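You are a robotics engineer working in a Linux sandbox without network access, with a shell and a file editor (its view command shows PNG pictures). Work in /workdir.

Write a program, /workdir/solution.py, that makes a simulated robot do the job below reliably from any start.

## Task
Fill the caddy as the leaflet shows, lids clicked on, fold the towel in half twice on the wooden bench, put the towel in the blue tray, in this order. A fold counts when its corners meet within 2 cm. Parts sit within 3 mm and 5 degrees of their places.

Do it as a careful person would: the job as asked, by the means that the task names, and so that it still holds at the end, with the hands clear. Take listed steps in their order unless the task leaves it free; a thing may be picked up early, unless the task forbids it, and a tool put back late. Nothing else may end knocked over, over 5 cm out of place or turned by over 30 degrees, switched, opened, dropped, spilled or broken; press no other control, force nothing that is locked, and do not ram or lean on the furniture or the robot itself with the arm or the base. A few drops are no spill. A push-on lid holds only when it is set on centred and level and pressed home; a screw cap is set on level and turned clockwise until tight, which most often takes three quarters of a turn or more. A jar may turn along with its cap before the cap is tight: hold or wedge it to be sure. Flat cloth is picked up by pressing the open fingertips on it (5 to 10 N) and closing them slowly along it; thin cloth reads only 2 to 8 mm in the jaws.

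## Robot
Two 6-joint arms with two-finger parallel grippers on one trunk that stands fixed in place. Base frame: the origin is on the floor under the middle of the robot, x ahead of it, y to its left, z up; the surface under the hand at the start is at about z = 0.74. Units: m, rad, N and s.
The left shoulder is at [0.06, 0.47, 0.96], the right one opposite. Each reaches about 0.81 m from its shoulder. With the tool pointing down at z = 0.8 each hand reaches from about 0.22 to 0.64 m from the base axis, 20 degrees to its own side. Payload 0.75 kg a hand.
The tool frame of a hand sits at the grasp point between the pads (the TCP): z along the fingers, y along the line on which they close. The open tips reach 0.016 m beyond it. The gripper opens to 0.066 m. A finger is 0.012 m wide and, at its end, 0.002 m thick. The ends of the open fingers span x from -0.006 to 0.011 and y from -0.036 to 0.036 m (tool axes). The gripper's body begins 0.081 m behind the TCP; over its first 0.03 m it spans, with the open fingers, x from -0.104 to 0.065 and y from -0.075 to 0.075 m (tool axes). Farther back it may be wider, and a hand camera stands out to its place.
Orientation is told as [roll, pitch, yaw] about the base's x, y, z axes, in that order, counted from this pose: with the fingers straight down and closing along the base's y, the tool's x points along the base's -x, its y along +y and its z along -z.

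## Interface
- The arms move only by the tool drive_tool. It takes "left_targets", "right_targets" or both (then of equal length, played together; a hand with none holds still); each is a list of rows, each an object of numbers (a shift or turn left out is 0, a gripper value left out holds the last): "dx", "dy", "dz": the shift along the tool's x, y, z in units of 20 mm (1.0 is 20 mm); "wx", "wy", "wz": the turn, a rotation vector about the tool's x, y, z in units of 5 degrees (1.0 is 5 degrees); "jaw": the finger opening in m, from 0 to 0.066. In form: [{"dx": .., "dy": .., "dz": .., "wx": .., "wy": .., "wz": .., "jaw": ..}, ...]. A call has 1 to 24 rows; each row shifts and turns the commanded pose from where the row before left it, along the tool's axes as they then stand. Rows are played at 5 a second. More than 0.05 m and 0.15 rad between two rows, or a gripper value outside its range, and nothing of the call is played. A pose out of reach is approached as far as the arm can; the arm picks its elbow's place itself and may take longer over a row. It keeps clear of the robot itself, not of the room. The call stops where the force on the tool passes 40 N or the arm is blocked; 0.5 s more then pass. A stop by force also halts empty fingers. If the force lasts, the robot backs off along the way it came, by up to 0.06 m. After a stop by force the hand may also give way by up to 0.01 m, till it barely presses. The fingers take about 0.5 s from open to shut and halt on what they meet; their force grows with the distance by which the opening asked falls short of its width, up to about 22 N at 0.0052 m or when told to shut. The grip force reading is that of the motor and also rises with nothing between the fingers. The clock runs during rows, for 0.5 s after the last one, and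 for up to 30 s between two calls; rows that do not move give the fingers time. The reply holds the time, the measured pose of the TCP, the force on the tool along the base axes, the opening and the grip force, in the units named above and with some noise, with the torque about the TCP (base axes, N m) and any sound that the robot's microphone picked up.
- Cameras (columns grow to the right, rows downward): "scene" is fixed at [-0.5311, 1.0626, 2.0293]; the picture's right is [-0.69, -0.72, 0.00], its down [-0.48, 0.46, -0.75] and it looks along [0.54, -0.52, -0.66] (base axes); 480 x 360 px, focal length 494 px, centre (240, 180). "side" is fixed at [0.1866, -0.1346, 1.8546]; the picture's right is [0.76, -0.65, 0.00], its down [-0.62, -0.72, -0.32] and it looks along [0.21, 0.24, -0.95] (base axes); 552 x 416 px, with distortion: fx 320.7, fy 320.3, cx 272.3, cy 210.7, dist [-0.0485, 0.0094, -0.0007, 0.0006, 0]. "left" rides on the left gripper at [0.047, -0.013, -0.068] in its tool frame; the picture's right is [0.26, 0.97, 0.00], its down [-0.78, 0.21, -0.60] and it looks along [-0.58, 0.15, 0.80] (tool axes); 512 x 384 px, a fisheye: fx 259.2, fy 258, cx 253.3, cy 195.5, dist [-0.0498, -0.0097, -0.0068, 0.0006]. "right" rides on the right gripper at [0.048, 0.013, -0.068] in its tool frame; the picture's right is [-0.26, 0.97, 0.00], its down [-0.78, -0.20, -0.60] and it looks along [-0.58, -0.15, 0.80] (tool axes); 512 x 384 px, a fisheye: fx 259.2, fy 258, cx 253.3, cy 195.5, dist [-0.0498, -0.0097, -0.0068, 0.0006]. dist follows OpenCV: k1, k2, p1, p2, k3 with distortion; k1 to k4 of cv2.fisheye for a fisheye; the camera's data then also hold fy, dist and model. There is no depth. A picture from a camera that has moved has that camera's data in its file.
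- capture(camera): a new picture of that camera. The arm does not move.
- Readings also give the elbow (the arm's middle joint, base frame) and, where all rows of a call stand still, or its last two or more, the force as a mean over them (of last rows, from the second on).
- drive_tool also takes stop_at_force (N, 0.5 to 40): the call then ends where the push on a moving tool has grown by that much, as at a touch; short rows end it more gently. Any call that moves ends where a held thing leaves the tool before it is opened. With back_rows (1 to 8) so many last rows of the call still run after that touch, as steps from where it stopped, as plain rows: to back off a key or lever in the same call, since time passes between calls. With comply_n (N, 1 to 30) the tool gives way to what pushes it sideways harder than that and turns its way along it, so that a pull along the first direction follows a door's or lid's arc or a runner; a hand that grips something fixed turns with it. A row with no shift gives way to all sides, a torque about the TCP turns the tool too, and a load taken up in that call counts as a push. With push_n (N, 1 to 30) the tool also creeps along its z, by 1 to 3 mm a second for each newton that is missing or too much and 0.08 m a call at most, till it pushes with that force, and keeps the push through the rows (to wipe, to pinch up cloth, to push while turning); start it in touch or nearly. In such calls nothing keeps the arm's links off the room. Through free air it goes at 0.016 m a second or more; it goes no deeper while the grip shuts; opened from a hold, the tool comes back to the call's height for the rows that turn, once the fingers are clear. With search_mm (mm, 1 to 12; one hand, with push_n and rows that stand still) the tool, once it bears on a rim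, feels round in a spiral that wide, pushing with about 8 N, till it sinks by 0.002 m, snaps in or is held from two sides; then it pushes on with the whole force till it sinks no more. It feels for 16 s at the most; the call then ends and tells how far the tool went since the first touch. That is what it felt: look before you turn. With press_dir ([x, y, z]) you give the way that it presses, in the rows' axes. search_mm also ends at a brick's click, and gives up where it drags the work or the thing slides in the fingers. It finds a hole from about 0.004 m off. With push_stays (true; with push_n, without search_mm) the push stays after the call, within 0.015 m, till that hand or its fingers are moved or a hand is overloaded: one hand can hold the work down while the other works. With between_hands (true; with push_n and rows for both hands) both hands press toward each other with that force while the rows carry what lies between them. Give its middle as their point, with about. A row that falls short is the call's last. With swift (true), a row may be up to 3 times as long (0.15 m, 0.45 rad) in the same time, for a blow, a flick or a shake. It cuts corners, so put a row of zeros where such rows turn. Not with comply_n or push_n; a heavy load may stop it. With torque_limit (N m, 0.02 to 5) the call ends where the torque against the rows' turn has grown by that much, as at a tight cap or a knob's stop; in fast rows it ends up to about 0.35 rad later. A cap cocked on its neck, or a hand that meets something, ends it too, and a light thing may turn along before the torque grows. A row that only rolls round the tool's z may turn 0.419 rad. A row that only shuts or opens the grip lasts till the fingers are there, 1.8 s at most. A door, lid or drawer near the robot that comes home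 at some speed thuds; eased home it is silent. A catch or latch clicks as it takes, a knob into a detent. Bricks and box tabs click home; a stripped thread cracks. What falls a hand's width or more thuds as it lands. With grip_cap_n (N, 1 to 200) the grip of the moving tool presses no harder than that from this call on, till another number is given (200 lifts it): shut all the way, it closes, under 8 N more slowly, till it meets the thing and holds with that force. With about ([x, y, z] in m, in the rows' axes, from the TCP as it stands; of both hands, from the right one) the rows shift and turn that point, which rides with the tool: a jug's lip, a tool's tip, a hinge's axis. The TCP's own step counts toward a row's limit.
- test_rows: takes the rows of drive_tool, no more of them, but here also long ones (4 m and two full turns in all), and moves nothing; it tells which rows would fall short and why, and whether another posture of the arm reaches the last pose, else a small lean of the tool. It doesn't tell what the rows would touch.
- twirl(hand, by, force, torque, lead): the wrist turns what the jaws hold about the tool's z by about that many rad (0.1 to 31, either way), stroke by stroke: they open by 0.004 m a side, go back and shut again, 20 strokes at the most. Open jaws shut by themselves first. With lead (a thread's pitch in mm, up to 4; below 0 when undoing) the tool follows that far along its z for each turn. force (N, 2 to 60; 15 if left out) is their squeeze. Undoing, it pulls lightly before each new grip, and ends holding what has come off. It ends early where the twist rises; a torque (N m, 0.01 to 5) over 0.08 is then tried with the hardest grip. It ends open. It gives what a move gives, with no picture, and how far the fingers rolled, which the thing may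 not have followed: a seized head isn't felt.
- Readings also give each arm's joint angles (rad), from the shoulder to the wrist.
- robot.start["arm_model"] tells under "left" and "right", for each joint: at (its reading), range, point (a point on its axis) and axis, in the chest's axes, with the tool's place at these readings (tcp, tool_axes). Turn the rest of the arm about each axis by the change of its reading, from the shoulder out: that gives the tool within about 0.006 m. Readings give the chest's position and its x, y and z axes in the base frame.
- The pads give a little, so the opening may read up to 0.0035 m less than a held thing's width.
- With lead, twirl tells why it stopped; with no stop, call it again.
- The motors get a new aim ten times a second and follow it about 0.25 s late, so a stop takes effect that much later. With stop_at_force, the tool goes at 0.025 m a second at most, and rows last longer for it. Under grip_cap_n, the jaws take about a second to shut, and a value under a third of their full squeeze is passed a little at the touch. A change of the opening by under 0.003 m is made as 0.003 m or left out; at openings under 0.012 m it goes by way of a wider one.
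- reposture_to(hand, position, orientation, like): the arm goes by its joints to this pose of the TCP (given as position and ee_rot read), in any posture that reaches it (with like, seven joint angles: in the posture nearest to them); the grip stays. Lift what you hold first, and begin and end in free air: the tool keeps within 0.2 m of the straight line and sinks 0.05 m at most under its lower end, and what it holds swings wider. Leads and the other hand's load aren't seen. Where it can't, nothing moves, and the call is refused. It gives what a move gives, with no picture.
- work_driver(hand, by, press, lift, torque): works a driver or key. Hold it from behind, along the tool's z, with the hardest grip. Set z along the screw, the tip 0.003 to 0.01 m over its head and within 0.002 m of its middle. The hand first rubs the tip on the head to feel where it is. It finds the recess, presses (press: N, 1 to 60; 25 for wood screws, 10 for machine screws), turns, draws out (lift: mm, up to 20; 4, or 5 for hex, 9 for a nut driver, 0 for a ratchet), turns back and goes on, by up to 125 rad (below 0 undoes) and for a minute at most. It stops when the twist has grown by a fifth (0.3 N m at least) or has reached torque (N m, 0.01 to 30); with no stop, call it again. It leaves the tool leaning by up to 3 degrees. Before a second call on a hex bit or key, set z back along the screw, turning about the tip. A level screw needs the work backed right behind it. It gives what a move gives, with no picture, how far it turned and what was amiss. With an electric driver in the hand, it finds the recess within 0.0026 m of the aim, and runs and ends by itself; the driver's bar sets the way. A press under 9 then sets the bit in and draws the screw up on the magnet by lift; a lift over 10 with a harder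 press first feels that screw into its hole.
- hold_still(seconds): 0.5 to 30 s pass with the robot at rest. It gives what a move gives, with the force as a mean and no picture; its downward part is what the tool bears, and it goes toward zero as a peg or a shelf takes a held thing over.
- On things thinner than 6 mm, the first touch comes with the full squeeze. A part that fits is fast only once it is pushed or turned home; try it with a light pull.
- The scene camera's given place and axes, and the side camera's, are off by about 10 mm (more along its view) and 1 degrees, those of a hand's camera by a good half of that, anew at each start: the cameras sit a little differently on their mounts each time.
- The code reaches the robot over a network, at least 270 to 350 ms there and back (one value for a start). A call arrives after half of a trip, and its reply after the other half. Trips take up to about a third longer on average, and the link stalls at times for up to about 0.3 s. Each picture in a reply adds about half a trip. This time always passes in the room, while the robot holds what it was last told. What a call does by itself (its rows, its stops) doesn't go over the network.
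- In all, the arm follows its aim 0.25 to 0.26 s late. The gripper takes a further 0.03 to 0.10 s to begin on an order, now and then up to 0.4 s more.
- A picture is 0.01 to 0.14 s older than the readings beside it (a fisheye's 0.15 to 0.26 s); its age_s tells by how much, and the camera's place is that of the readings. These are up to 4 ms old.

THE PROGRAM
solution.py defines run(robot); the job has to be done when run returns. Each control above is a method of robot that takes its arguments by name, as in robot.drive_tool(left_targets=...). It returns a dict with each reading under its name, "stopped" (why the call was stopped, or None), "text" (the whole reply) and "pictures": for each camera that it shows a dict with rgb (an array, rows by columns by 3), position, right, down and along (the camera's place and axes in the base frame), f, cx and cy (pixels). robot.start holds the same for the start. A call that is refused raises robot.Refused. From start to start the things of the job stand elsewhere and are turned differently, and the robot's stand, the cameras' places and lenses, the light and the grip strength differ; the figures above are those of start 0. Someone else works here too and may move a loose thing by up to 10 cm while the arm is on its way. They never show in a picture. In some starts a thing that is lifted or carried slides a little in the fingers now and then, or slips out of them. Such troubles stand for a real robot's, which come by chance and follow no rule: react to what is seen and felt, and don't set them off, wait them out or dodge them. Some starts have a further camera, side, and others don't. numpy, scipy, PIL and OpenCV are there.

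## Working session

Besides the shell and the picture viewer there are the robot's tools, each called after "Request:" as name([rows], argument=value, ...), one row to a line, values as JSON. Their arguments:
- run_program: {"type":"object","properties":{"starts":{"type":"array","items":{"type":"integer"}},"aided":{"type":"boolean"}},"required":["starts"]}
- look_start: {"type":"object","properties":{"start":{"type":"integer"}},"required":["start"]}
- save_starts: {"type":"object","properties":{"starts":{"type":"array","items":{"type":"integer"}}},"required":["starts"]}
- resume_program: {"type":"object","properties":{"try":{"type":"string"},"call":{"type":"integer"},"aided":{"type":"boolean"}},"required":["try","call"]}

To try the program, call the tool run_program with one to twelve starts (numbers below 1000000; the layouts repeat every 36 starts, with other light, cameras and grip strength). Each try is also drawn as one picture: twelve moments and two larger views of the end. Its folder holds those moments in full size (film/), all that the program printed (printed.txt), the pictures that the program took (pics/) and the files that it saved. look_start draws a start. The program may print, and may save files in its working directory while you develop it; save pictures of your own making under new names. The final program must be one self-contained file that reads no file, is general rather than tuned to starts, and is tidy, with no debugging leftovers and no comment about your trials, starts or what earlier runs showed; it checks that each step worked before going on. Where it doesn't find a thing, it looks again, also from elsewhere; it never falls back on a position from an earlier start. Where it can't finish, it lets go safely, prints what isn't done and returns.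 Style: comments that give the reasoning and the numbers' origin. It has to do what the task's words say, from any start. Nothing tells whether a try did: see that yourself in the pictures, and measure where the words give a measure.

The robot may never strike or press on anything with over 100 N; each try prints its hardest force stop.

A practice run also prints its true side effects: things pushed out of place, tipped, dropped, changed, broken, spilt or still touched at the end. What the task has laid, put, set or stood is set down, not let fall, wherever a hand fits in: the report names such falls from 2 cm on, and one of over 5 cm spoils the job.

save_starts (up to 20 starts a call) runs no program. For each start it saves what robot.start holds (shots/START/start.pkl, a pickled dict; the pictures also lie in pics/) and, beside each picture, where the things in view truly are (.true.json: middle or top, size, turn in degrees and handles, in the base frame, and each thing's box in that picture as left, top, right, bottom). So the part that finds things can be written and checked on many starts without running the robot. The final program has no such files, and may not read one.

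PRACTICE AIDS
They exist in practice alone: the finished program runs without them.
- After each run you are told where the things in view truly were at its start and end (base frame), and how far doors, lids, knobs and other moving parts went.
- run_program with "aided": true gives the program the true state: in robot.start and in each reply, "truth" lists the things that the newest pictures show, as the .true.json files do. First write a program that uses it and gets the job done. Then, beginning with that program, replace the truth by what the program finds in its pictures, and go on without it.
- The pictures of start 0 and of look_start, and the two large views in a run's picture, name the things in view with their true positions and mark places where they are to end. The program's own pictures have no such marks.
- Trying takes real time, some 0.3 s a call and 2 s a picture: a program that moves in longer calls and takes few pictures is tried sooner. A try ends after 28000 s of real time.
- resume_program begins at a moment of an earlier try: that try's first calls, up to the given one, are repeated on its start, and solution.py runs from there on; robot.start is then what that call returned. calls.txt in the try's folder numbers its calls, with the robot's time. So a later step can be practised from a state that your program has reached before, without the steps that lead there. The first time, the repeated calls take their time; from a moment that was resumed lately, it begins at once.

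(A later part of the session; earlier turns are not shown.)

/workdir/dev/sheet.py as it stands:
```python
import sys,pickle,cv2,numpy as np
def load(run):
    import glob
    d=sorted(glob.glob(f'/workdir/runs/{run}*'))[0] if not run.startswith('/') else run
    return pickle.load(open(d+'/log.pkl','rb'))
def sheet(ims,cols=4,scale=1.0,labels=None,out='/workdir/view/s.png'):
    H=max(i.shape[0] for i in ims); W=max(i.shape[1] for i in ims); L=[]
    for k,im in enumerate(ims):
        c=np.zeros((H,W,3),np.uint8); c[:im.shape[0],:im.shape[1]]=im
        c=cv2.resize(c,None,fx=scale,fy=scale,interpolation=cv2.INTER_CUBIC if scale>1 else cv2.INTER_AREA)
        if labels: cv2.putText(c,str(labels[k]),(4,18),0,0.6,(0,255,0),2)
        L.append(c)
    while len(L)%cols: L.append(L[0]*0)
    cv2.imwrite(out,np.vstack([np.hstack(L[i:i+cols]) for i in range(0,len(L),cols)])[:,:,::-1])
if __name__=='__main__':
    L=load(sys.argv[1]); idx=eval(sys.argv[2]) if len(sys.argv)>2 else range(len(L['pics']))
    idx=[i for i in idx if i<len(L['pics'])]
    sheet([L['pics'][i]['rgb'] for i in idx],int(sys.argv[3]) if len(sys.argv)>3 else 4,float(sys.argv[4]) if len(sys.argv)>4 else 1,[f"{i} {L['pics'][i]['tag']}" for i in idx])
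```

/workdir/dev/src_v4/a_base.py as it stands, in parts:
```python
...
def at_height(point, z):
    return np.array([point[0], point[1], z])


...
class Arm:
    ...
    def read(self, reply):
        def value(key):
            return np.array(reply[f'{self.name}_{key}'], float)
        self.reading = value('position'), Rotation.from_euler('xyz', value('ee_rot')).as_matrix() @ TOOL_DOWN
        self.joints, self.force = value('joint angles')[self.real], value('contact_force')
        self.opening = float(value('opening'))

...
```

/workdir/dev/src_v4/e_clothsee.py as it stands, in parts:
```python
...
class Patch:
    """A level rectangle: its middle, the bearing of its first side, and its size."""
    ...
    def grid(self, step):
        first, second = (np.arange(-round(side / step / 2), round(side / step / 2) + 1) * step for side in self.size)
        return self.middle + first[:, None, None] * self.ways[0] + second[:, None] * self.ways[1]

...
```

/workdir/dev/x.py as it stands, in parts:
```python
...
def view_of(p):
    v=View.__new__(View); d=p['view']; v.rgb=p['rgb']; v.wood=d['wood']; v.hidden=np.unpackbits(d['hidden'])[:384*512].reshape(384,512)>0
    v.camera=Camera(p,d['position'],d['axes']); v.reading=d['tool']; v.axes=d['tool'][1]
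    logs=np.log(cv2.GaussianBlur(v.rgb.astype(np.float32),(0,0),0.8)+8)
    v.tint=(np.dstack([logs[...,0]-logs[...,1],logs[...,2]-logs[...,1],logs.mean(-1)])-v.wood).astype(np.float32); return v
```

```bash
cd /workdir/dev; cat tv.py; python tv.py "065_start175 065_start179 065_start182 065_start177" "hover touch shut" "right" 6 0.62; for s in 163 164 165 166; do sed -n '/fold 2/,/four jaw/p' ../runs/064_start$s/out.txt | cut -c1-200; done
```

```text
# towel pictures of runs: tv.py "run run" "tag|tag" cam cols scale
import sys,re
from sheet import *
ims=[];lab=[]
for run in sys.argv[1].split():
    P=load(run)['pics']; first=[i for i,p in enumerate(P) if p['tag']==(sys.argv[6] if len(sys.argv)>6 else 'start')]; first=first[0] if first else 0
    for i,p in enumerate(P):
        if i>=first and re.fullmatch(sys.argv[2],p['tag']) and p['cam'] in sys.argv[3].split():
            im=p['rgb']
            if p['cam'] in('scene','side'):
                t=[t for t in p['truth'] if t['name']=='towel']
                if t and 'box' in t[0]:
                    b=np.array(t[0]['box']); c=(b[:2]+b[2:])//2; r=max(40,(b[2:]-b[:2]).max()*0.62); x0=int(np.clip(c[0]-r*4/3,0,im.shape[1]-r*8/3)); y0=int(np.clip(c[1]-r,0,im.shape[0]-2*r)); x0,y0=max(x0,0),max(y0,0)
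                    im=cv2.resize(im[y0:int(y0+2*r),x0:int(x0+r*8/3)],(512,384),interpolation=cv2.INTER_CUBIC)
            ims.append(im); lab.append(f"{run.split('start')[-1]} {p['call']} {p['tag']}")
sheet(ims,int(sys.argv[4]),float(sys.argv[5]),lab); print(len(ims))
[75] fold 2 corners [[457, 99, 748], [462, 90, 744], [459, 101, 743], [459, 95, 741]] top 0.773 open 0.27 d01 11 d23 6 d03 8 d12 11 
scoop room 0.068 30 0.006500000000000027
[82] t=134.9 touch r p=[ 0.3824 -0.1305  0.7724] e=[ 2.8 -1.1  0.3] eR=[ 0.1 -0.2 -0.2] F=[ 2.2  4.2 -2.5] jaw=0.0353
[84] t=143.8 shut r p=[ 0.3873 -0.1205  0.7667] e=[ 7.4 -2.6  3.6] eR=[ 0.5 -0.4 -0.9] F=[-2.3 -5.4  9.1] jaw=0.007
pinched [0.0046]
four jaw 0.0046
[75] fold 2 corners [[467, 82, 747], [469, 85, 746], [462, 90, 742], [462, 79, 741]] top 0.771 open 0.27 d01 3 d23 11 d03 8 d12 9 
scoop room 0.068 30 0.005500000000000026
[82] t=129.3 touch r p=[ 0.3686 -0.1321  0.7603] e=[ 0.1 -1.6  0.3] eR=[-0.4  0.3 -0.2] F=[-5. -5.  9.] jaw=0.036
[84] t=133.4 shut r p=[ 0.3738 -0.1173  0.7579] e=[3.9 1.9 6.9] eR=[ 0.5 -0.3 -0.7] F=[-4.7 -6.5 12.5] jaw=0.0034
pinched [0.0028]
four jaw 0.0028
[75] fold 2 corners [[462, 93, 749], [463, 89, 747], [464, 97, 742], [463, 89, 741]] top 0.771 open 0.27 d01 4 d23 8 d03 9 d12 9 
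scoop room 0.064 30 0.0035000000000000244
[82] t=136.0 touch r p=[ 0.3854 -0.1332  0.7684] e=[-0.4 -0.3  0.7] eR=[0.  0.2 0.1] F=[ 2.7  3.4 -2.9] jaw=0.0355
[84] t=145.0 shut r p=[ 0.3886 -0.1237  0.7609] e=[ 2.6 -2.2  2.2] eR=[ 0.3 -0.  -0.7] F=[-3.4 -4.4  8.3] jaw=0.006
pinched [0.0032]
four jaw 0.0032
[75] fold 2 corners [[524, 46, 745], [529, 36, 741], [513, 44, 743], [511, 37, 741]] top 0.773 open 0.26 d01 11 d23 7 d03 16 d12 18 
scoop room 0.072 30 0.0015000000000000226
[82] t=133.7 touch r p=[ 0.441  -0.1744  0.7612] e=[ 0.2 -0.9 -0.7] eR=[-0.5 -0.1 -0.2] F=[-6.4 -2.   3. ] jaw=0.036
[84] t=137.8 shut r p=[ 0.4411 -0.162   0.7546] e=[0.4 0.1 1.7] eR=[-0.3  0.1 -0.3] F=[-6.1 -4.3  5. ] jaw=0.0046
pinched [0.0046]
four jaw 0.0046Traceback (most recent call last):
  File "/workdir/dev/tv.py", line 16, in <module>
    sheet(ims,int(sys.argv[4]),float(sys.argv[5]),lab); print(len(ims))
    ~~~~~^^^^^^^^^^^^^^^^^^^^^^^^^^^^^^^^^^^^^^^^^^^^^
  File "/workdir/dev/sheet.py", line 7, in sheet
    H=max(i.shape[0] for i in ims); W=max(i.shape[1] for i in ims); L=[]
ValueError: max() iterable argument is empty
```

View /workdir/view/s.png

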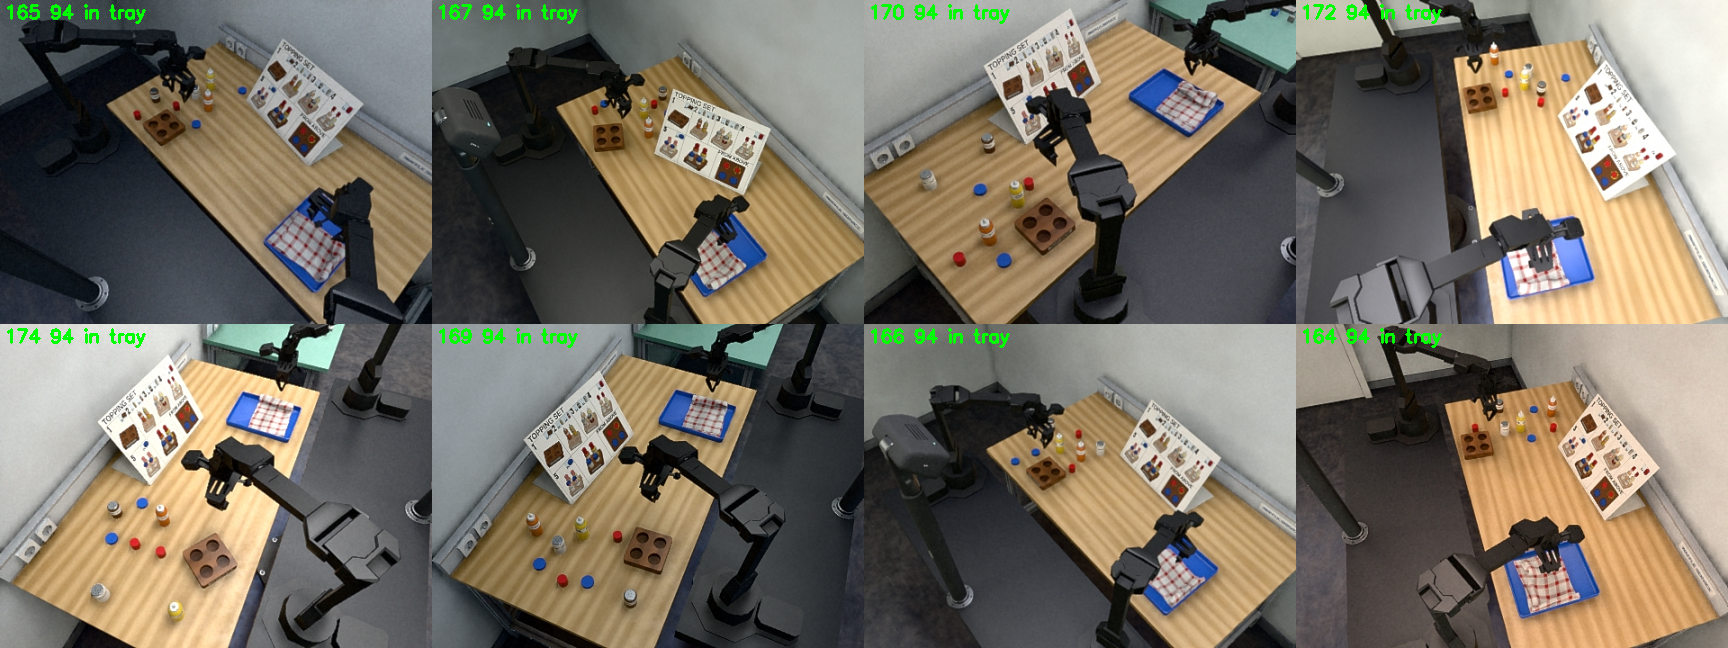

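```bash
cd /workdir/dev; python - <<'E'
from sheet import *
ims=[];lab=[]
for run in "065_start175 065_start179 065_start182 065_start177 064_start164 064_start165".split():
    P=load(run)['pics']; k=[i for i,p in enumerate(P) if p['tag']=='hover'][0]
    for p in P[k:k+3]:
        ims.append(p['rgb']); lab.append(f"{run[-3:]} {p['tag']}")
sheet(ims,6,0.62,lab)
E
```

```text
(no output)
```

View /workdir/view/s.png

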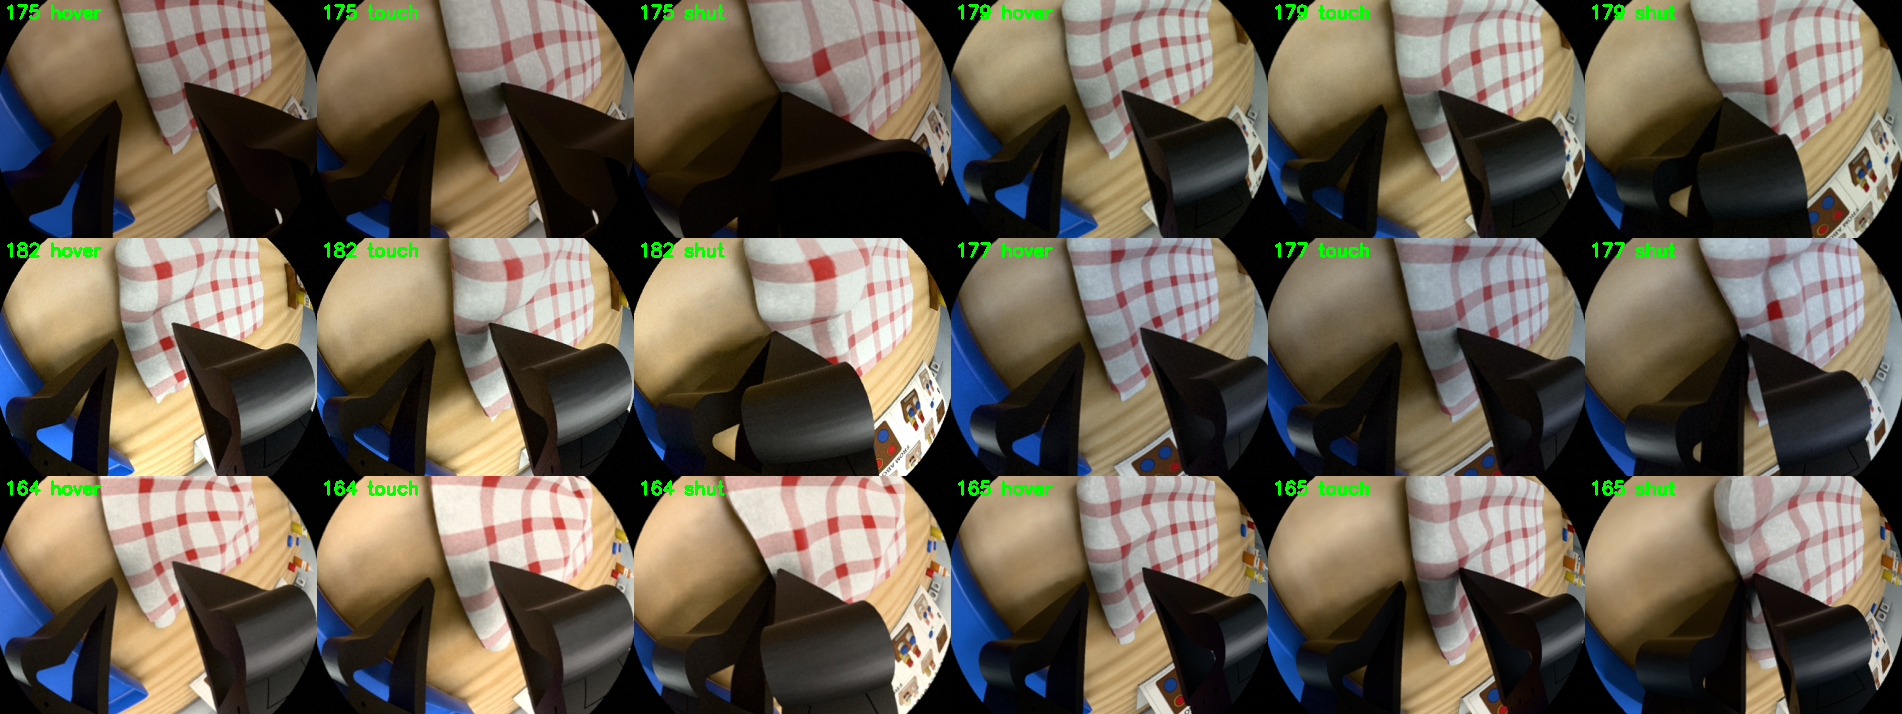

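```bash
cd /workdir/dev; python - <<'E'
from sheet import *
L=load("065_start183")
for i,e in enumerate(L['log']):
    if i>=376:
        r=e['reply']; print(i+1,e['name'],{k:(len(v) if isinstance(v,list) else v) for k,v in e['kw'].items()},r.get('right_position'),r.get('right_ee_rot'),r.get('right_opening'),r.get('right_joint angles'),r.get('stopped'),[l[:150] for l in r['text'].split('\n') if 'reach' in l or 'body' in l])
P=L['pics']; ims=[p['rgb'] for p in P if p['call']>=372]; lab=[f"{p['call']} {p['tag']}" for p in P if p['call']>=372]
sheet(ims,4,0.8,lab)
E
```

```text
377 drive_tool {'right_targets': 4} [0.3079, 0.0128, 0.7707] [-0.447, 0.056, 1.604] 0.002 [1.253, 0.848, 0.0, 1.299, -0.545, 0.96, -0.054] None []
378 capture {'camera': 'scene'} None None None None None []
379 drive_tool {'right_targets': 3} [0.3084, 0.014, 0.7705] [-0.448, 0.056, 1.602] 0.0241 [1.253, 0.852, 0.0, 1.292, -0.545, 0.962, -0.054] None []
380 drive_tool {'right_targets': 5} [0.2836, 0.0167, 0.8238] [-0.447, 0.047, 1.593] 0.0241 [1.3, 0.738, 0.0, 1.311, -0.511, 1.061, -0.058] None []
381 capture {'camera': 'left'} None None None None None []
382 drive_tool {'left_targets': 6} [0.2832, 0.0162, 0.8242] [-0.447, 0.048, 1.593] 0.0241 [1.3, 0.737, 0.0, 1.312, -0.51, 1.063, -0.058] None []
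383 drive_tool {'right_targets': 17} [0.3186, -0.3704, 0.9536] [-0.021, 0.014, 0.056] 0.066 [0.379, -0.187, 0.0, 2.142, -0.016, 1.206, 0.328] None []
384 capture {'camera': 'right'} None None None None None []
385 drive_tool {'right_targets': 4} [0.3173, -0.3674, 1.0126] [-0.025, 0.026, 0.061] 0.066 [0.389, -0.234, 0.0, 1.984, -0.016, 1.424, 0.332] None []
386 capture {'camera': 'right'} None None None None None []
387 drive_tool {'right_targets': 5} [0.3177, -0.3675, 1.0862] [-0.019, 0.019, 0.054] 0.066 [0.387, -0.251, 0.0, 1.754, -0.012, 1.665, 0.332] None []
388 capture {'camera': 'right'} None None None None None []
389 drive_tool {'left_targets': 3, 'right_targets': 3} [0.3155, -0.3694, 1.1017] [-0.019, 0.026, 0.052] 0.066 [0.382, -0.251, 0.0, 1.702, -0.01, 1.723, 0.326] None []
```

View /workdir/view/s.png

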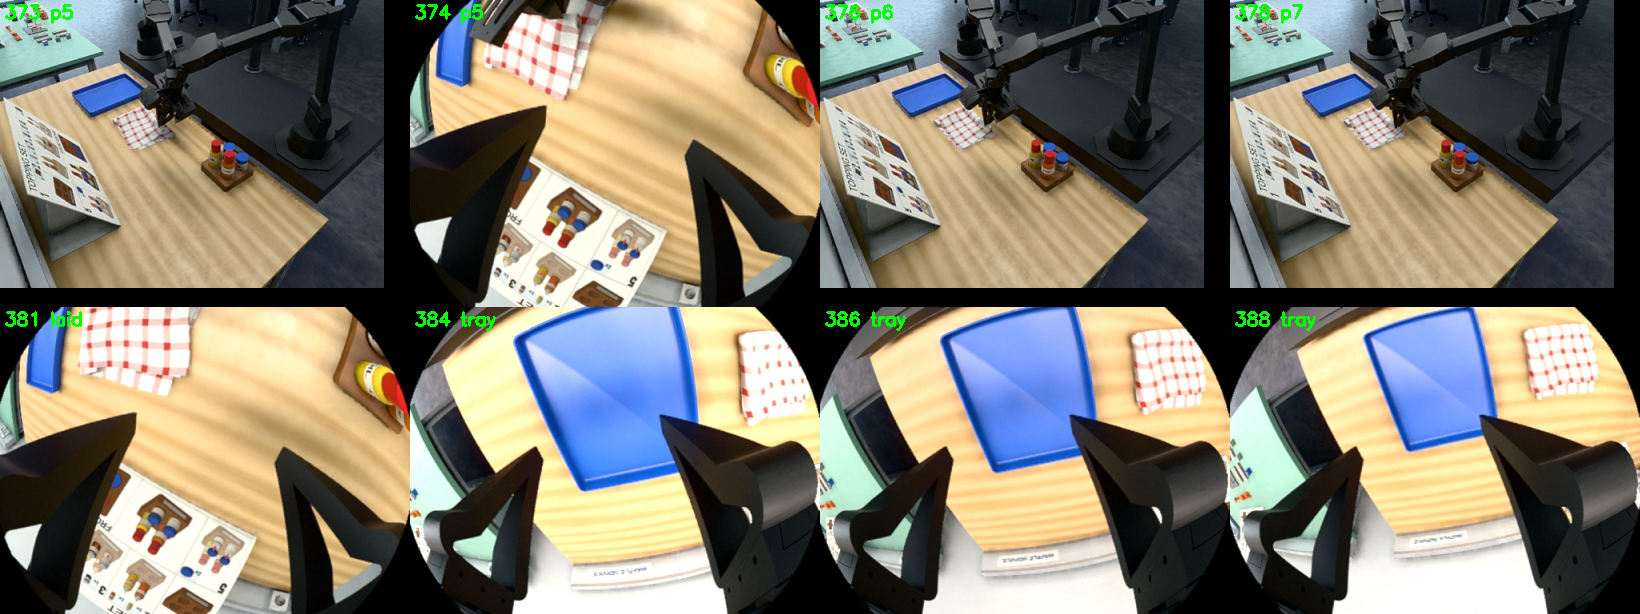

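```bash
cd /workdir/dev; python - <<'E'
import re,glob,numpy as np
for d in sorted(glob.glob('/workdir/runs/06[2-5]*')):
    C={}
    for l in open(d+'/out.txt'):
        m=re.match(r'\[(\d+)\] (.*) corners (\[\[.*\]\]) top (\S+)',l)
        if m: C[m[2]]=np.array(eval(m[3]))
    if 'p7' in C and 'fold 2' in C: print(d[-3:],(C['fold 2']-C['p7'])[:2,:2].mean(0),(C['p7']-C['p6'])[:2,:2].mean(0),end=' | ')
E
cat > tint.py <<'E'
exec(open('/workdir/dev/x.py').read())
from sheet import load
R=[]
for d in sorted(glob.glob('/workdir/runs/06[2-5]*')):
    L=load(d.split('/')[-1])
    for p in L['pics']:
        if p['tag'] in('tray','folded towel') and 'view' in p:
            T={t['name']:t for t in p['truth'] if 'centre' in t}
            if 'blue tray' not in T or 'towel' not in T: continue
            v=view_of(p); t=T['blue tray']; tw=np.array(T['towel']['centre'])
            if np.linalg.norm((tw-t['centre'])[:2])<0.1: continue
            def st(P):
                pts=P.grid(0.004).reshape(-1,3); x=v.at(pts,v.tint); x=x[(x!=0).any(1)]
                return x
            a=st(Patch(at_height(t['centre'],.746),(t['yaw']+90)*DEG,TRAY-0.05)); b=st(Patch(at_height(tw,.745),0,[.11,.16]))
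            if len(a)>100 and len(b)>100: R.append((d[-3:],p['tag'],a,b,v.wood))
pickle.dump(R,open('tint.pkl','wb'))
for n,tag,a,b,w in R:
    if tag=='tray': print(n,'tray red',np.percentile(a[:,0],[50,95]).round(2),'blue',np.percentile(a[:,1],[5,50]).round(2),'b-r',np.percentile(a[:,1]-a[:,0],[5,50]).round(2),'| towel red',np.percentile(b[:,0],[2,50]).round(2),'blue',np.percentile(b[:,1],[50,98]).round(2),'b-r',np.percentile(b[:,1]-b[:,0],[50,98]).round(2),'wood',w.round(2))
E
python tint.py
```

```text
146 [0. 0.] [-2.  1.] | 147 [-1.  0.] [1. 0.] | 148 [0. 0.] [-1.  1.] | 149 [0.  0.5] [0. 0.] | 150 [0. 0.] [-1.   0.5] | 151 [1. 0.] [ 0.  -0.5] | 152 [0.5 0. ] [-0.5  0. ] | 153 [0. 0.] [-0.5  1. ] | 154 [ 1.  -0.5] [-0.5  0.5] | 155 [0. 0.] [0. 1.] | 156 [0. 0.] [-0.5  0.5] | 157 [0.5 0. ] [ 0. -1.] | 158 [0. 0.] [-1.  1.] | 159 [-1.   0.5] [0.  1.5] | 160 [ 0.  -0.5] [0. 0.] | 161 [0. 0.] [0.  0.5] | 162 [0. 0.] [0.  0.5] | 163 [0. 0.] [-1.   0.5] | 164 [0. 0.] [0.  0.5] | 165 [0. 0.] [ 0.  -0.5] | 166 [ 0.  -0.5] [0. 0.] | 167 [ 0.  -0.5] [-2.5  1. ] | 168 [0. 0.] [-3.   3.5] | 169 [-0.5  0. ] [1. 0.] | 170 [0. 0.] [0. 0.] | 171 [ 0.  -0.5] [0.5 0. ] | 172 [0. 0.] [0.5 0. ] | 173 [0. 0.] [0. 0.] | 174 [0. 0.] [0.  0.5] | 175 [ 0.  -0.5] [0. 1.] | 176 [0. 0.] [0. 0.] | 177 [0. 0.] [0. 0.] | 178 [0. 0.] [0.5 0. ] | 179 [0. 0.] [0. 2.] | 180 [0. 0.] [-0.5  0. ] | 181 [0.5 0. ] [-2.5  1.5] | 182 [0. 0.] [0. 0.] | 184 [-0.5 -0.5] [-2.   2.5] | 185 [-0.5  0. ] [0.5 0. ] | 186 [0.5 0. ] [0. 0.] | 154 tray red [-0.76 -0.38] blue [0.76 0.96] b-r [1.14 1.73] | towel red [-0.18 -0.09] blue [0.29 0.31] b-r [0.38 0.47] wood [ 0.18 -0.31  5.01]
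154 tray red [-0.82 -0.4 ] blue [0.78 0.97] b-r [1.18 1.79] | towel red [-0.18 -0.09] blue [0.29 0.31] b-r [0.38 0.47] wood [ 0.18 -0.31  5.03]
154 tray red [-0.81 -0.39] blue [0.77 0.97] b-r [1.16 1.78] | towel red [-0.18 -0.09] blue [0.29 0.31] b-r [0.38 0.47] wood [ 0.18 -0.31  5.02]
154 tray red [-0.81 -0.39] blue [0.77 0.97] b-r [1.16 1.78] | towel red [-0.18 -0.09] blue [0.29 0.31] b-r [0.38 0.47] wood [ 0.18 -0.3   5.06]
155 tray red [-0.75 -0.39] blue [0.79 0.98] b-r [1.18 1.72] | towel red [-0.18 -0.08] blue [0.31 0.32] b-r [0.39 0.48] wood [ 0.18 -0.32  5.08]
155 tray red [-0.82 -0.41] blue [0.81 1.  ] b-r [1.22 1.82] | towel red [-0.18 -0.09] blue [0.31 0.32] b-r [0.4  0.48] wood [ 0.18 -0.32  4.93]
155 tray red [-0.8 -0.4] blue [0.8  0.99] b-r [1.19 1.79] | towel red [-0.18 -0.09] blue [0.31 0.32] b-r [0.39 0.48] wood [ 0.18 -0.32  4.99]
155 tray red [-0.78 -0.4 ] blue [0.79 0.98] b-r [1.19 1.77] | towel red [-0.18 -0.09] blue [0.3  0.32] b-r [0.39 0.48] wood [ 0.18 -0.32  5.07]
156 tray red [-0.69 -0.37] blue [0.76 0.95] b-r [1.13 1.64] | towel red [-0.17 -0.09] blue [0.29 0.3 ] b-r [0.37 0.46] wood [ 0.18 -0.33  5.14]
158 tray red [-0.63 -0.36] blue [0.75 0.95] b-r [1.11 1.58] | towel red [-0.17 -0.09] blue [0.3  0.31] b-r [0.39 0.48] wood [ 0.21 -0.37  5.13]
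158 tray red [-0.66 -0.37] blue [0.76 0.95] b-r [1.14 1.62] | towel red [-0.17 -0.09] blue [0.3  0.31] b-r [0.39 0.47] wood [ 0.21 -0.37  5.14]
159 tray red [-0.71 -0.37] blue [0.77 0.98] b-r [1.14 1.69] | towel red [-0.18 -0.1 ] blue [0.31 0.32] b-r [0.41 0.49] wood [ 0.19 -0.37  5.  ]
159 tray red [-0.79 -0.38] blue [0.79 1.  ] b-r [1.17 1.79] | towel red [-0.18 -0.1 ] blue [0.31 0.32] b-r [0.41 0.49] wood [ 0.19 -0.37  5.  ]
161 tray red [-0.82 -0.4 ] blue [0.8  1.01] b-r [1.19 1.84] | towel red [-0.18 -0.09] blue [0.31 0.33] b-r [0.4 0.5] wood [ 0.19 -0.36  5.06]
163 tray red [-0.81 -0.45] blue [0.83 0.99] b-r [1.28 1.81] | towel red [-0.17 -0.09] blue [0.3  0.31] b-r [0.39 0.48] wood [ 0.16 -0.34  4.98]
164 tray red [-0.64 -0.38] blue [0.76 0.92] b-r [1.14 1.56] | towel red [-0.17 -0.08] blue [0.27 0.28] b-r [0.35 0.44] wood [ 0.19 -0.33  5.25]
165 tray red [-0.79 -0.41] blue [0.78 0.96] b-r [1.19 1.75] | towel red [-0.18 -0.09] blue [0.3  0.32] b-r [0.38 0.47] wood [ 0.16 -0.31  5.1 ]
166 tray red [-0.69 -0.4 ] blue [0.76 0.92] b-r [1.16 1.62] | towel red [-0.17 -0.08] blue [0.28 0.29] b-r [0.36 0.45] wood [ 0.17 -0.3   5.3 ]
167 tray red [-0.76 -0.38] blue [0.79 0.99] b-r [1.18 1.75] | towel red [-0.18 -0.09] blue [0.31 0.32] b-r [0.4  0.49] wood [ 0.19 -0.4   5.04]
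168 tray red [-0.69 -0.38] blue [0.78 0.98] b-r [1.16 1.66] | towel red [-0.17 -0.08] blue [0.3  0.31] b-r [0.38 0.48] wood [ 0.21 -0.36  5.15]
169 tray red [-0.76 -0.38] blue [0.77 0.98] b-r [1.15 1.73] | towel red [-0.18 -0.09] blue [0.31 0.32] b-r [0.39 0.49] wood [ 0.17 -0.35  5.16]
170 tray red [-0.74 -0.41] blue [0.79 0.95] b-r [1.2 1.7] | towel red [-0.17 -0.09] blue [0.29 0.3 ] b-r [0.38 0.46] wood [ 0.17 -0.28  5.07]
171 tray red [-0.61 -0.36] blue [0.74 0.89] b-r [1.1 1.5] | towel red [-0.17 -0.07] blue [0.28 0.29] b-r [0.35 0.45] wood [ 0.15 -0.33  5.16]
172 tray red [-0.66 -0.38] blue [0.75 0.92] b-r [1.13 1.59] | towel red [-0.17 -0.08] blue [0.28 0.29] b-r [0.36 0.45] wood [ 0.17 -0.32  5.16]
173 tray red [-0.63 -0.37] blue [0.77 0.94] b-r [1.14 1.58] | towel red [-0.2  -0.09] blue [0.3  0.31] b-r [0.39 0.5 ] wood [ 0.21 -0.36  5.27]
174 tray red [-0.62 -0.35] blue [0.72 0.9 ] b-r [1.07 1.53] | towel red [-0.17 -0.09] blue [0.28 0.29] b-r [0.37 0.45] wood [ 0.2  -0.31  5.26]
175 tray red [-0.76 -0.41] blue [0.81 1.01] b-r [1.22 1.77] | towel red [-0.18 -0.09] blue [0.32 0.33] b-r [0.41 0.5 ] wood [ 0.2  -0.36  4.93]
175 tray red [-0.8  -0.41] blue [0.82 1.02] b-r [1.23 1.82] | towel red [-0.18 -0.09] blue [0.32 0.33] b-r [0.41 0.5 ] wood [ 0.2  -0.35  4.91]
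175 tray red [-0.8  -0.41] blue [0.82 1.02] b-r [1.24 1.82] | towel red [-0.18 -0.09] blue [0.32 0.33] b-r [0.41 0.5 ] wood [ 0.2  -0.35  4.95]
175 tray red [-0.81 -0.42] blue [0.82 1.02] b-r [1.24 1.82] | towel red [-0.18 -0.09] blue [0.32 0.33] b-r [0.41 0.5 ] wood [ 0.2  -0.35  4.99]
176 tray red [-0.69 -0.39] blue [0.79 0.98] b-r [1.18 1.67] | towel red [-0.18 -0.09] blue [0.31 0.32] b-r [0.4  0.49] wood [ 0.22 -0.37  4.9 ]
176 tray red [-0.79 -0.42] blue [0.82 1.  ] b-r [1.24 1.79] | towel red [-0.18 -0.08] blue [0.31 0.32] b-r [0.39 0.49] wood [ 0.22 -0.37  4.88]
176 tray red [-0.78 -0.41] blue [0.82 1.  ] b-r [1.23 1.78] | towel red [-0.18 -0.08] blue [0.31 0.32] b-r [0.4  0.49] wood [ 0.22 -0.37  4.89]
176 tray red [-0.77 -0.41] blue [0.81 1.  ] b-r [1.22 1.76] | towel red [-0.18 -0.08] blue [0.31 0.32] b-r [0.39 0.49] wood [ 0.22 -0.37  4.98]
177 tray red [-0.9 -0.5] blue [0.85 1.  ] b-r [1.35 1.9 ] | towel red [-0.18 -0.09] blue [0.31 0.33] b-r [0.39 0.49] wood [ 0.1  -0.25  4.96]
178 tray red [-0.94 -0.48] blue [0.84 1.02] b-r [1.33 1.95] | towel red [-0.18 -0.09] blue [0.31 0.32] b-r [0.4  0.49] wood [ 0.16 -0.3   4.94]
178 tray red [-0.95 -0.49] blue [0.85 1.02] b-r [1.35 1.97] | towel red [-0.18 -0.09] blue [0.31 0.32] b-r [0.4  0.49] wood [ 0.16 -0.3   4.95]
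178 tray red [-0.95 -0.49] blue [0.85 1.02] b-r [1.33 1.97] | towel red [-0.18 -0.09] blue [0.31 0.33] b-r [0.4  0.49] wood [ 0.16 -0.3   4.91]
178 tray red [-0.97 -0.5 ] blue [0.86 1.03] b-r [1.37 1.99] | towel red [-0.18 -0.09] blue [0.31 0.32] b-r [0.4  0.49] wood [ 0.16 -0.3   4.81]
179 tray red [-0.76 -0.41] blue [0.78 0.95] b-r [1.19 1.7 ] | towel red [-0.18 -0.09] blue [0.3  0.31] b-r [0.38 0.47] wood [ 0.12 -0.33  5.08]
179 tray red [-0.85 -0.44] blue [0.81 0.97] b-r [1.24 1.82] | towel red [-0.18 -0.08] blue [0.29 0.31] b-r [0.37 0.47] wood [ 0.12 -0.33  5.  ]
179 tray red [-0.84 -0.43] blue [0.8  0.97] b-r [1.23 1.81] | towel red [-0.17 -0.07] blue [0.29 0.31] b-r [0.37 0.47] wood [ 0.12 -0.33  5.02]
179 tray red [-0.85 -0.44] blue [0.8  0.97] b-r [1.24 1.82] | towel red [-0.18 -0.08] blue [0.3  0.31] b-r [0.38 0.47] wood [ 0.12 -0.33  4.93]
180 tray red [-0.72 -0.41] blue [0.81 0.97] b-r [1.22 1.69] | towel red [-0.18 -0.08] blue [0.3  0.31] b-r [0.38 0.48] wood [ 0.22 -0.32  4.98]
181 tray red [-0.96 -0.47] blue [0.89 1.06] b-r [1.36 2.03] | towel red [-0.18 -0.08] blue [0.33 0.34] b-r [0.41 0.52] wood [ 0.21 -0.4   4.97]
182 tray red [-0.57 -0.34] blue [0.71 0.88] b-r [1.05 1.45] | towel red [-0.17 -0.07] blue [0.28 0.29] b-r [0.35 0.45] wood [ 0.14 -0.31  5.24]
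182 tray red [-0.62 -0.36] blue [0.73 0.91] b-r [1.09 1.53] | towel red [-0.17 -0.07] blue [0.28 0.29] b-r [0.35 0.45] wood [ 0.13 -0.31  5.23]
182 tray red [-0.62 -0.36] blue [0.73 0.91] b-r [1.09 1.53] | towel red [-0.17 -0.08] blue [0.27 0.29] b-r [0.35 0.45] wood [ 0.13 -0.31  5.21]
182 tray red [-0.63 -0.37] blue [0.73 0.91] b-r [1.1  1.55] | towel red [-0.17 -0.07] blue [0.28 0.29] b-r [0.35 0.45] wood [ 0.14 -0.31  5.25]
183 tray red [-0.39 -0.16] blue [0.55 0.8 ] b-r [0.71 1.21] | towel red [-0.02 -0.02] blue [0.32 0.33] b-r [0.34 0.35] wood [ 0.02 -0.33  5.44]
183 tray red [-0.39 -0.25] blue [0.65 0.83] b-r [0.9  1.22] | towel red [-0.12 -0.07] blue [0.28 0.32] b-r [0.34 0.44] wood [ 0.12 -0.32  5.39]
183 tray red [-0.31 -0.2 ] blue [0.6  0.75] b-r [0.8  1.05] | towel red [-0.08 -0.05] blue [0.29 0.33] b-r [0.34 0.41] wood [ 0.08 -0.33  5.41]
184 tray red [-0.7  -0.39] blue [0.79 0.97] b-r [1.18 1.67] | towel red [-0.18 -0.09] blue [0.31 0.32] b-r [0.4  0.48] wood [ 0.16 -0.36  5.14]
185 tray red [-0.75 -0.41] blue [0.8  0.97] b-r [1.21 1.72] | towel red [-0.17 -0.08] blue [0.3  0.31] b-r [0.38 0.48] wood [ 0.19 -0.35  5.16]
186 tray red [-0.88 -0.45] blue [0.82 1.01] b-r [1.27 1.88] | towel red [-0.18 -0.09] blue [0.31 0.31] b-r [0.39 0.49] wood [ 0.17 -0.29  4.99]
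```

```bash
cd /workdir/dev; ls ../runs/065_start183/film; tail -12 ../runs/065_start183/calls.txt | cut -c1-150; python - <<'E'
from sheet import *
import glob
L=load("065_start183"); P=L['pics']
ims=[cv2.resize(p['rgb'][0:150,370:512],None,fx=4,fy=4,interpolation=cv2.INTER_CUBIC) for p in P if p['call'] in(386,388)]
ims+=[cv2.resize(p['rgb'][0:150,60:202],None,fx=4,fy=4,interpolation=cv2.INTER_CUBIC) for p in P if p['call'] in(381,)]
sheet(ims,3,1,['386','388','381'])
for i in (377,378,379,380):
    r=L['log'][i]['reply']; t=[t for t in r.get('truth') or [] if t['name']=='towel']; print(i+1,t and t[0]['own_corners'],t and t[0]['top_z'],r.get('right_contact_force'))
E
```

```text
00_0s.png
01_24s.png
02_68s.png
03_98s.png
04_124s.png
05_157s.png
06_223s.png
07_283s.png
08_351s.png
09_434s.png
10_526s.png
11_550s.png
378 531.4 s capture
379 533.2 s drive_tool
380 535.1 s drive_tool
381 535.4 s capture
382 537.7 s drive_tool
383 542.1 s drive_tool
384 542.4 s capture
385 544.4 s drive_tool
386 544.8 s capture
387 547.2 s drive_tool
388 547.5 s capture
389 549.7 s drive_tool
378 [[0.446, 0.047, 0.748], [0.45, 0.038, 0.747], [0.45, 0.045, 0.742], [0.449, 0.039, 0.741]] 0.773 None
379 [[0.438, 0.051, 0.747], [0.442, 0.042, 0.747], [0.449, 0.045, 0.742], [0.449, 0.039, 0.741]] 0.772 [-2.6, -10.2, 3.2]
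380 [[0.407, 0.07, 0.746], [0.412, 0.062, 0.746], [0.449, 0.045, 0.742], [0.449, 0.039, 0.741]] 0.77 [3.0, 12.0, -4.5]
381 [[0.407, 0.07, 0.747], [0.412, 0.062, 0.747], [0.449, 0.045, 0.742], [0.449, 0.039, 0.741]] 0.77 None
```

View /workdir/view/s.png

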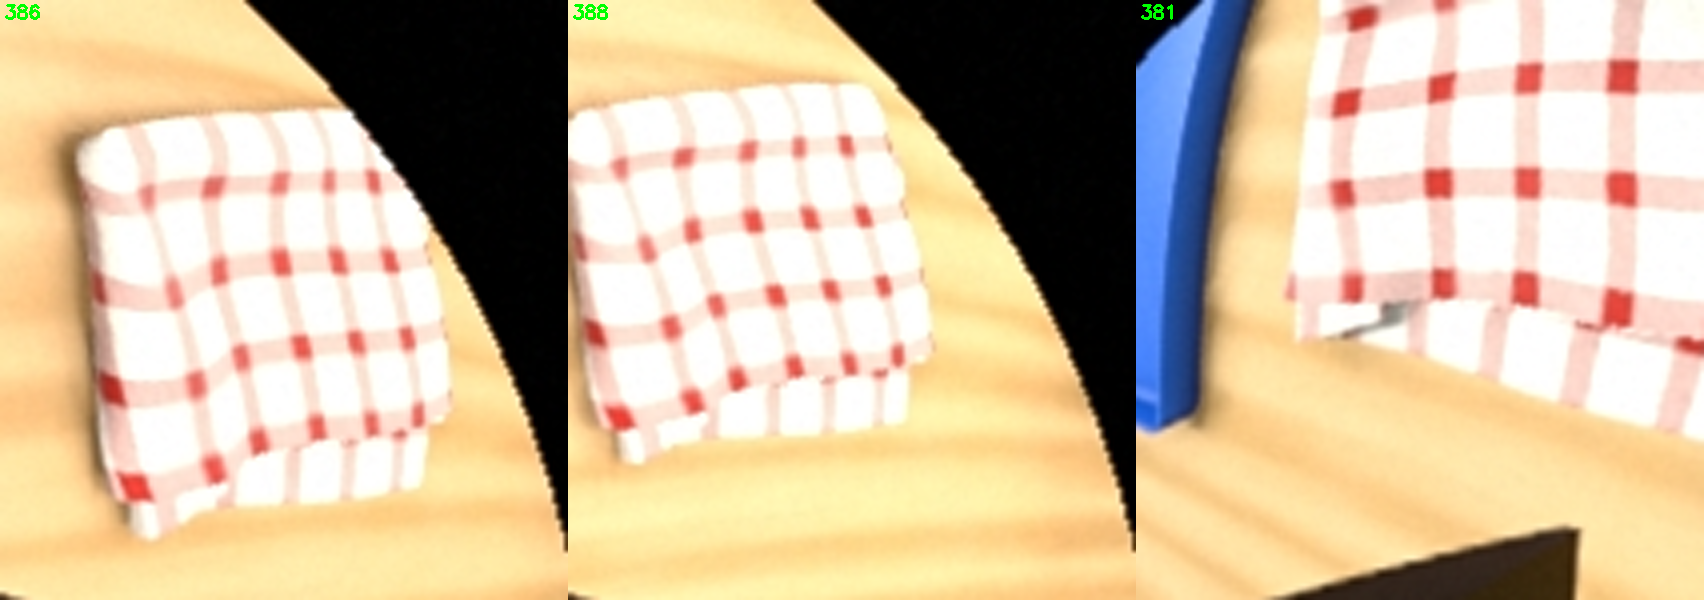

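```bash
cd /workdir; grep -v "found" runs/065_start185/out.txt | head -40 | cut -c1-200; cd dev; python - <<'E'
from sheet import *
L=load("065_start185")
for i in list(range(24,31))+list(range(49,56)):
    e=L['log'][i]; r=e['reply']; t=[t for t in r.get('truth') or [] if t['name']=='syrup bottle']
    print(i+1,e['name'],{k:(len(v) if isinstance(v,list) else v) for k,v in e['kw'].items()},r.get('left_position'),r.get('left_opening'),r.get('left_gripper_force'),t and (t[0]['centre'],t[0]['tilt']),r.get('stopped'),[l for l in r['text'].split('\n') if 'heard' in l])
E
```

```text
label 0 0 0.9065040650406504 1.0
plan syrup bottle [0.8003 0.3702 0.74  ] -8 50 False 38.1
[21] above syrup bottle q=0.71 tilt=[-0.1  0.5] err [-0.  -6.2  1. ] true [0.797, 0.372, 0.799] tilt 0
[25] at syrup bottle q=0.79 tilt=[-0.3  0.6] err [ 0.2 -6.6  1.2] true [0.797, 0.372, 0.799] tilt 0
   grip miss [ 1.6 -0.4 -0.7]
[28] STOPPED stopped in row 4 (left hand): the held thing left the tool; the commanded pose is now the measured one
[28] t=61.0 LOST l p=[0.795  0.3661 0.9327] e=[0. 0. 0.] eR=[0. 0. 0.] F=[17.  -2.5  0.5] jaw=0.0
ASTRAY the syrup bottle slipped out of the fingers
plan syrup bottle [0.7987 0.3686 0.74  ] -8 50 False 88.8
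[46] above syrup bottle q=0.74 tilt=[-0.2  0.7] err [-0.7 -6.8  1.1] true [0.798, 0.37, 0.799] tilt 0
[50] at syrup bottle q=0.82 tilt=[-0.3  0.6] err [-0.6 -6.8  1.2] true [0.798, 0.37, 0.799] tilt 0
   grip miss [ 1.4  1.  -0.8]
[53] STOPPED stopped in row 5 (left hand): the held thing left the tool; the commanded pose is now the measured one
[53] t=116.6 LOST l p=[0.7923 0.3637 0.9561] e=[0. 0. 0.] eR=[0. 0. 0.] F=[10.  -1.6  1.5] jaw=0.0
ASTRAY the syrup bottle slipped out of the fingers
plan syrup bottle [0.8001 0.3703 0.74  ] -8 50 False 144.8
[71] above syrup bottle q=0.81 tilt=[-0.1  0.6] err [ 0.2 -6.2  0.7] true [0.799, 0.371, 0.799] tilt 0
[75] at syrup bottle q=0.81 tilt=[-0.3  0.5] err [ 0.1 -6.4  1. ] true [0.799, 0.371, 0.799] tilt 0
   grip miss [ 1.4  0.  -1.5]
[80] held syrup bottle q=0.84 tilt=[-1.4  0.6] err [-3.  -4.4 -5.2] true [0.584, 0.494, 0.839] tilt 2
    slid [-0.4  0.2 -0.2] 49.9 [np.float64(0.84), np.float64(0.84)]
   press 0.004 0.0 [ 0.8 -0.6  4. ] [-8.  -3.1  1.3] 0.0388
   press 0.0 0.0 [ 0.5 -0.5  0.1] [-7.7 -3.2  2.1] 0.0388
   press -0.004 0.0 [ 0.7 -0.1 -3.3] [-7.3 -3.5  2.8] 0.0388
   press -0.008 0.0 [ 2.3 -0.7 -4.6] [-8.1 -3.2  5.1] 0.0388
   press -0.0046 0.0 [ 2.1 -0.5 -4.4] [ 6.   2.1 -5.6] 0.0388
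plan syrup bottle [0.5823 0.4893 0.74  ] 2 15 True 196.6
[91] above syrup bottle q=0.90 tilt=[-0.4  0.3] err [ 0.3 -1.6  1.5] true [0.586, 0.494, 0.799] tilt 0
[96] at syrup bottle q=0.88 tilt=[-0.4  0.2] err [ 0.5 -1.8  0.5] true [0.586, 0.494, 0.799] tilt 0
   grip miss [2.3 0.3 1.2]
[101] at syrup bottle q=0.89 tilt=[-0.4  0.2] err [ 0.4 -1.4  0.5] true [0.586, 0.494, 0.799] tilt 0
   grip miss [-1.2  0.6 -2.4]
set 0.01 -1.643161082521098
[105] held syrup bottle q=0.88 tilt=[-1.2  0.1] err [ 1.  -1.4  0.6] true [0.362, 0.392, 0.867] tilt 1
    slid [ 1.  -0.1  0.1] 14.3 [np.float64(0.88), np.float64(0.88)]
[105] caddy caddy q=0.99 tilt=[-0.1  0.3] err [ 1.5 -2.7  0.4] true [0.326, 0.36, 0.755] tilt 0
[105] vessel caddy q=0.99 tilt=[-0.2  0.4] err [ 1.5 -2.7  0.4] true [0.326, 0.36, 0.755] tilt 0
   off [ 4.7  3.2 60.3] place [0.3595 0.3873 0.7483]
[108] held syrup bottle q=0.89 tilt=[ 0.1 -0.1] err [ 0.8 -1.8  0.3] true [0.359, 0.389, 0.842] tilt 1
    slid [ 0.1 -0.  -0. ] 14.4 [np.float64(0.89), np.float64(0.88)]
25 capture {'camera': 'left'} None None None ([0.797, 0.372, 0.799], 0) None []
26 drive_tool {'left_targets': 4} [0.7949, 0.3668, 0.8113] 0.0388 32.2 ([0.798, 0.373, 0.799], 0) None []
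27 drive_tool {'left_targets': 4} [0.7931, 0.3655, 0.826] 0.0388 33.0 ([0.796, 0.372, 0.814], 0) None []
28 drive_tool {'left_targets': 24} [0.795, 0.3661, 0.9327] 0.0 25.5 ([0.798, 0.37, 0.799], 0) stopped in row 4 (left hand): the held thing left the tool; the commanded pose is now the measured one []
29 drive_tool {'left_targets': 3} [0.7952, 0.3662, 0.9386] 0.0581 0.1 ([0.798, 0.37, 0.799], 0) None []
30 drive_tool {'left_targets': 3} [0.7799, 0.3689, 1.0551] 0.0581 0.0 ([0.798, 0.37, 0.799], 0) None []
31 drive_tool {'left_targets': 10} [0.5347, 0.4621, 1.0372] 0.0581 0.1 ([0.798, 0.37, 0.799], 0) None []
50 capture {'camera': 'left'} None None None ([0.798, 0.37, 0.799], 0) None []
51 drive_tool {'left_targets': 4} [0.7948, 0.3615, 0.8121] 0.0388 32.7 ([0.798, 0.368, 0.799], 1) None []
52 drive_tool {'left_targets': 4} [0.794, 0.3611, 0.8263] 0.0388 32.8 ([0.797, 0.368, 0.813], 1) None []
53 drive_tool {'left_targets': 24} [0.7923, 0.3637, 0.9561] 0.0 25.8 ([0.799, 0.371, 0.799], 0) stopped in row 5 (left hand): the held thing left the tool; the commanded pose is now the measured one []
54 drive_tool {'left_targets': 3} [0.7923, 0.3636, 0.956] 0.0578 0.1 ([0.799, 0.371, 0.799], 0) None []
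55 drive_tool {'left_targets': 2} [0.7817, 0.3653, 1.0303] 0.0578 0.0 ([0.799, 0.371, 0.799], 0) None []
56 drive_tool {'left_targets': 10} [0.5441, 0.4619, 1.0481] 0.0578 0.1 ([0.799, 0.371, 0.799], 0) None []
```

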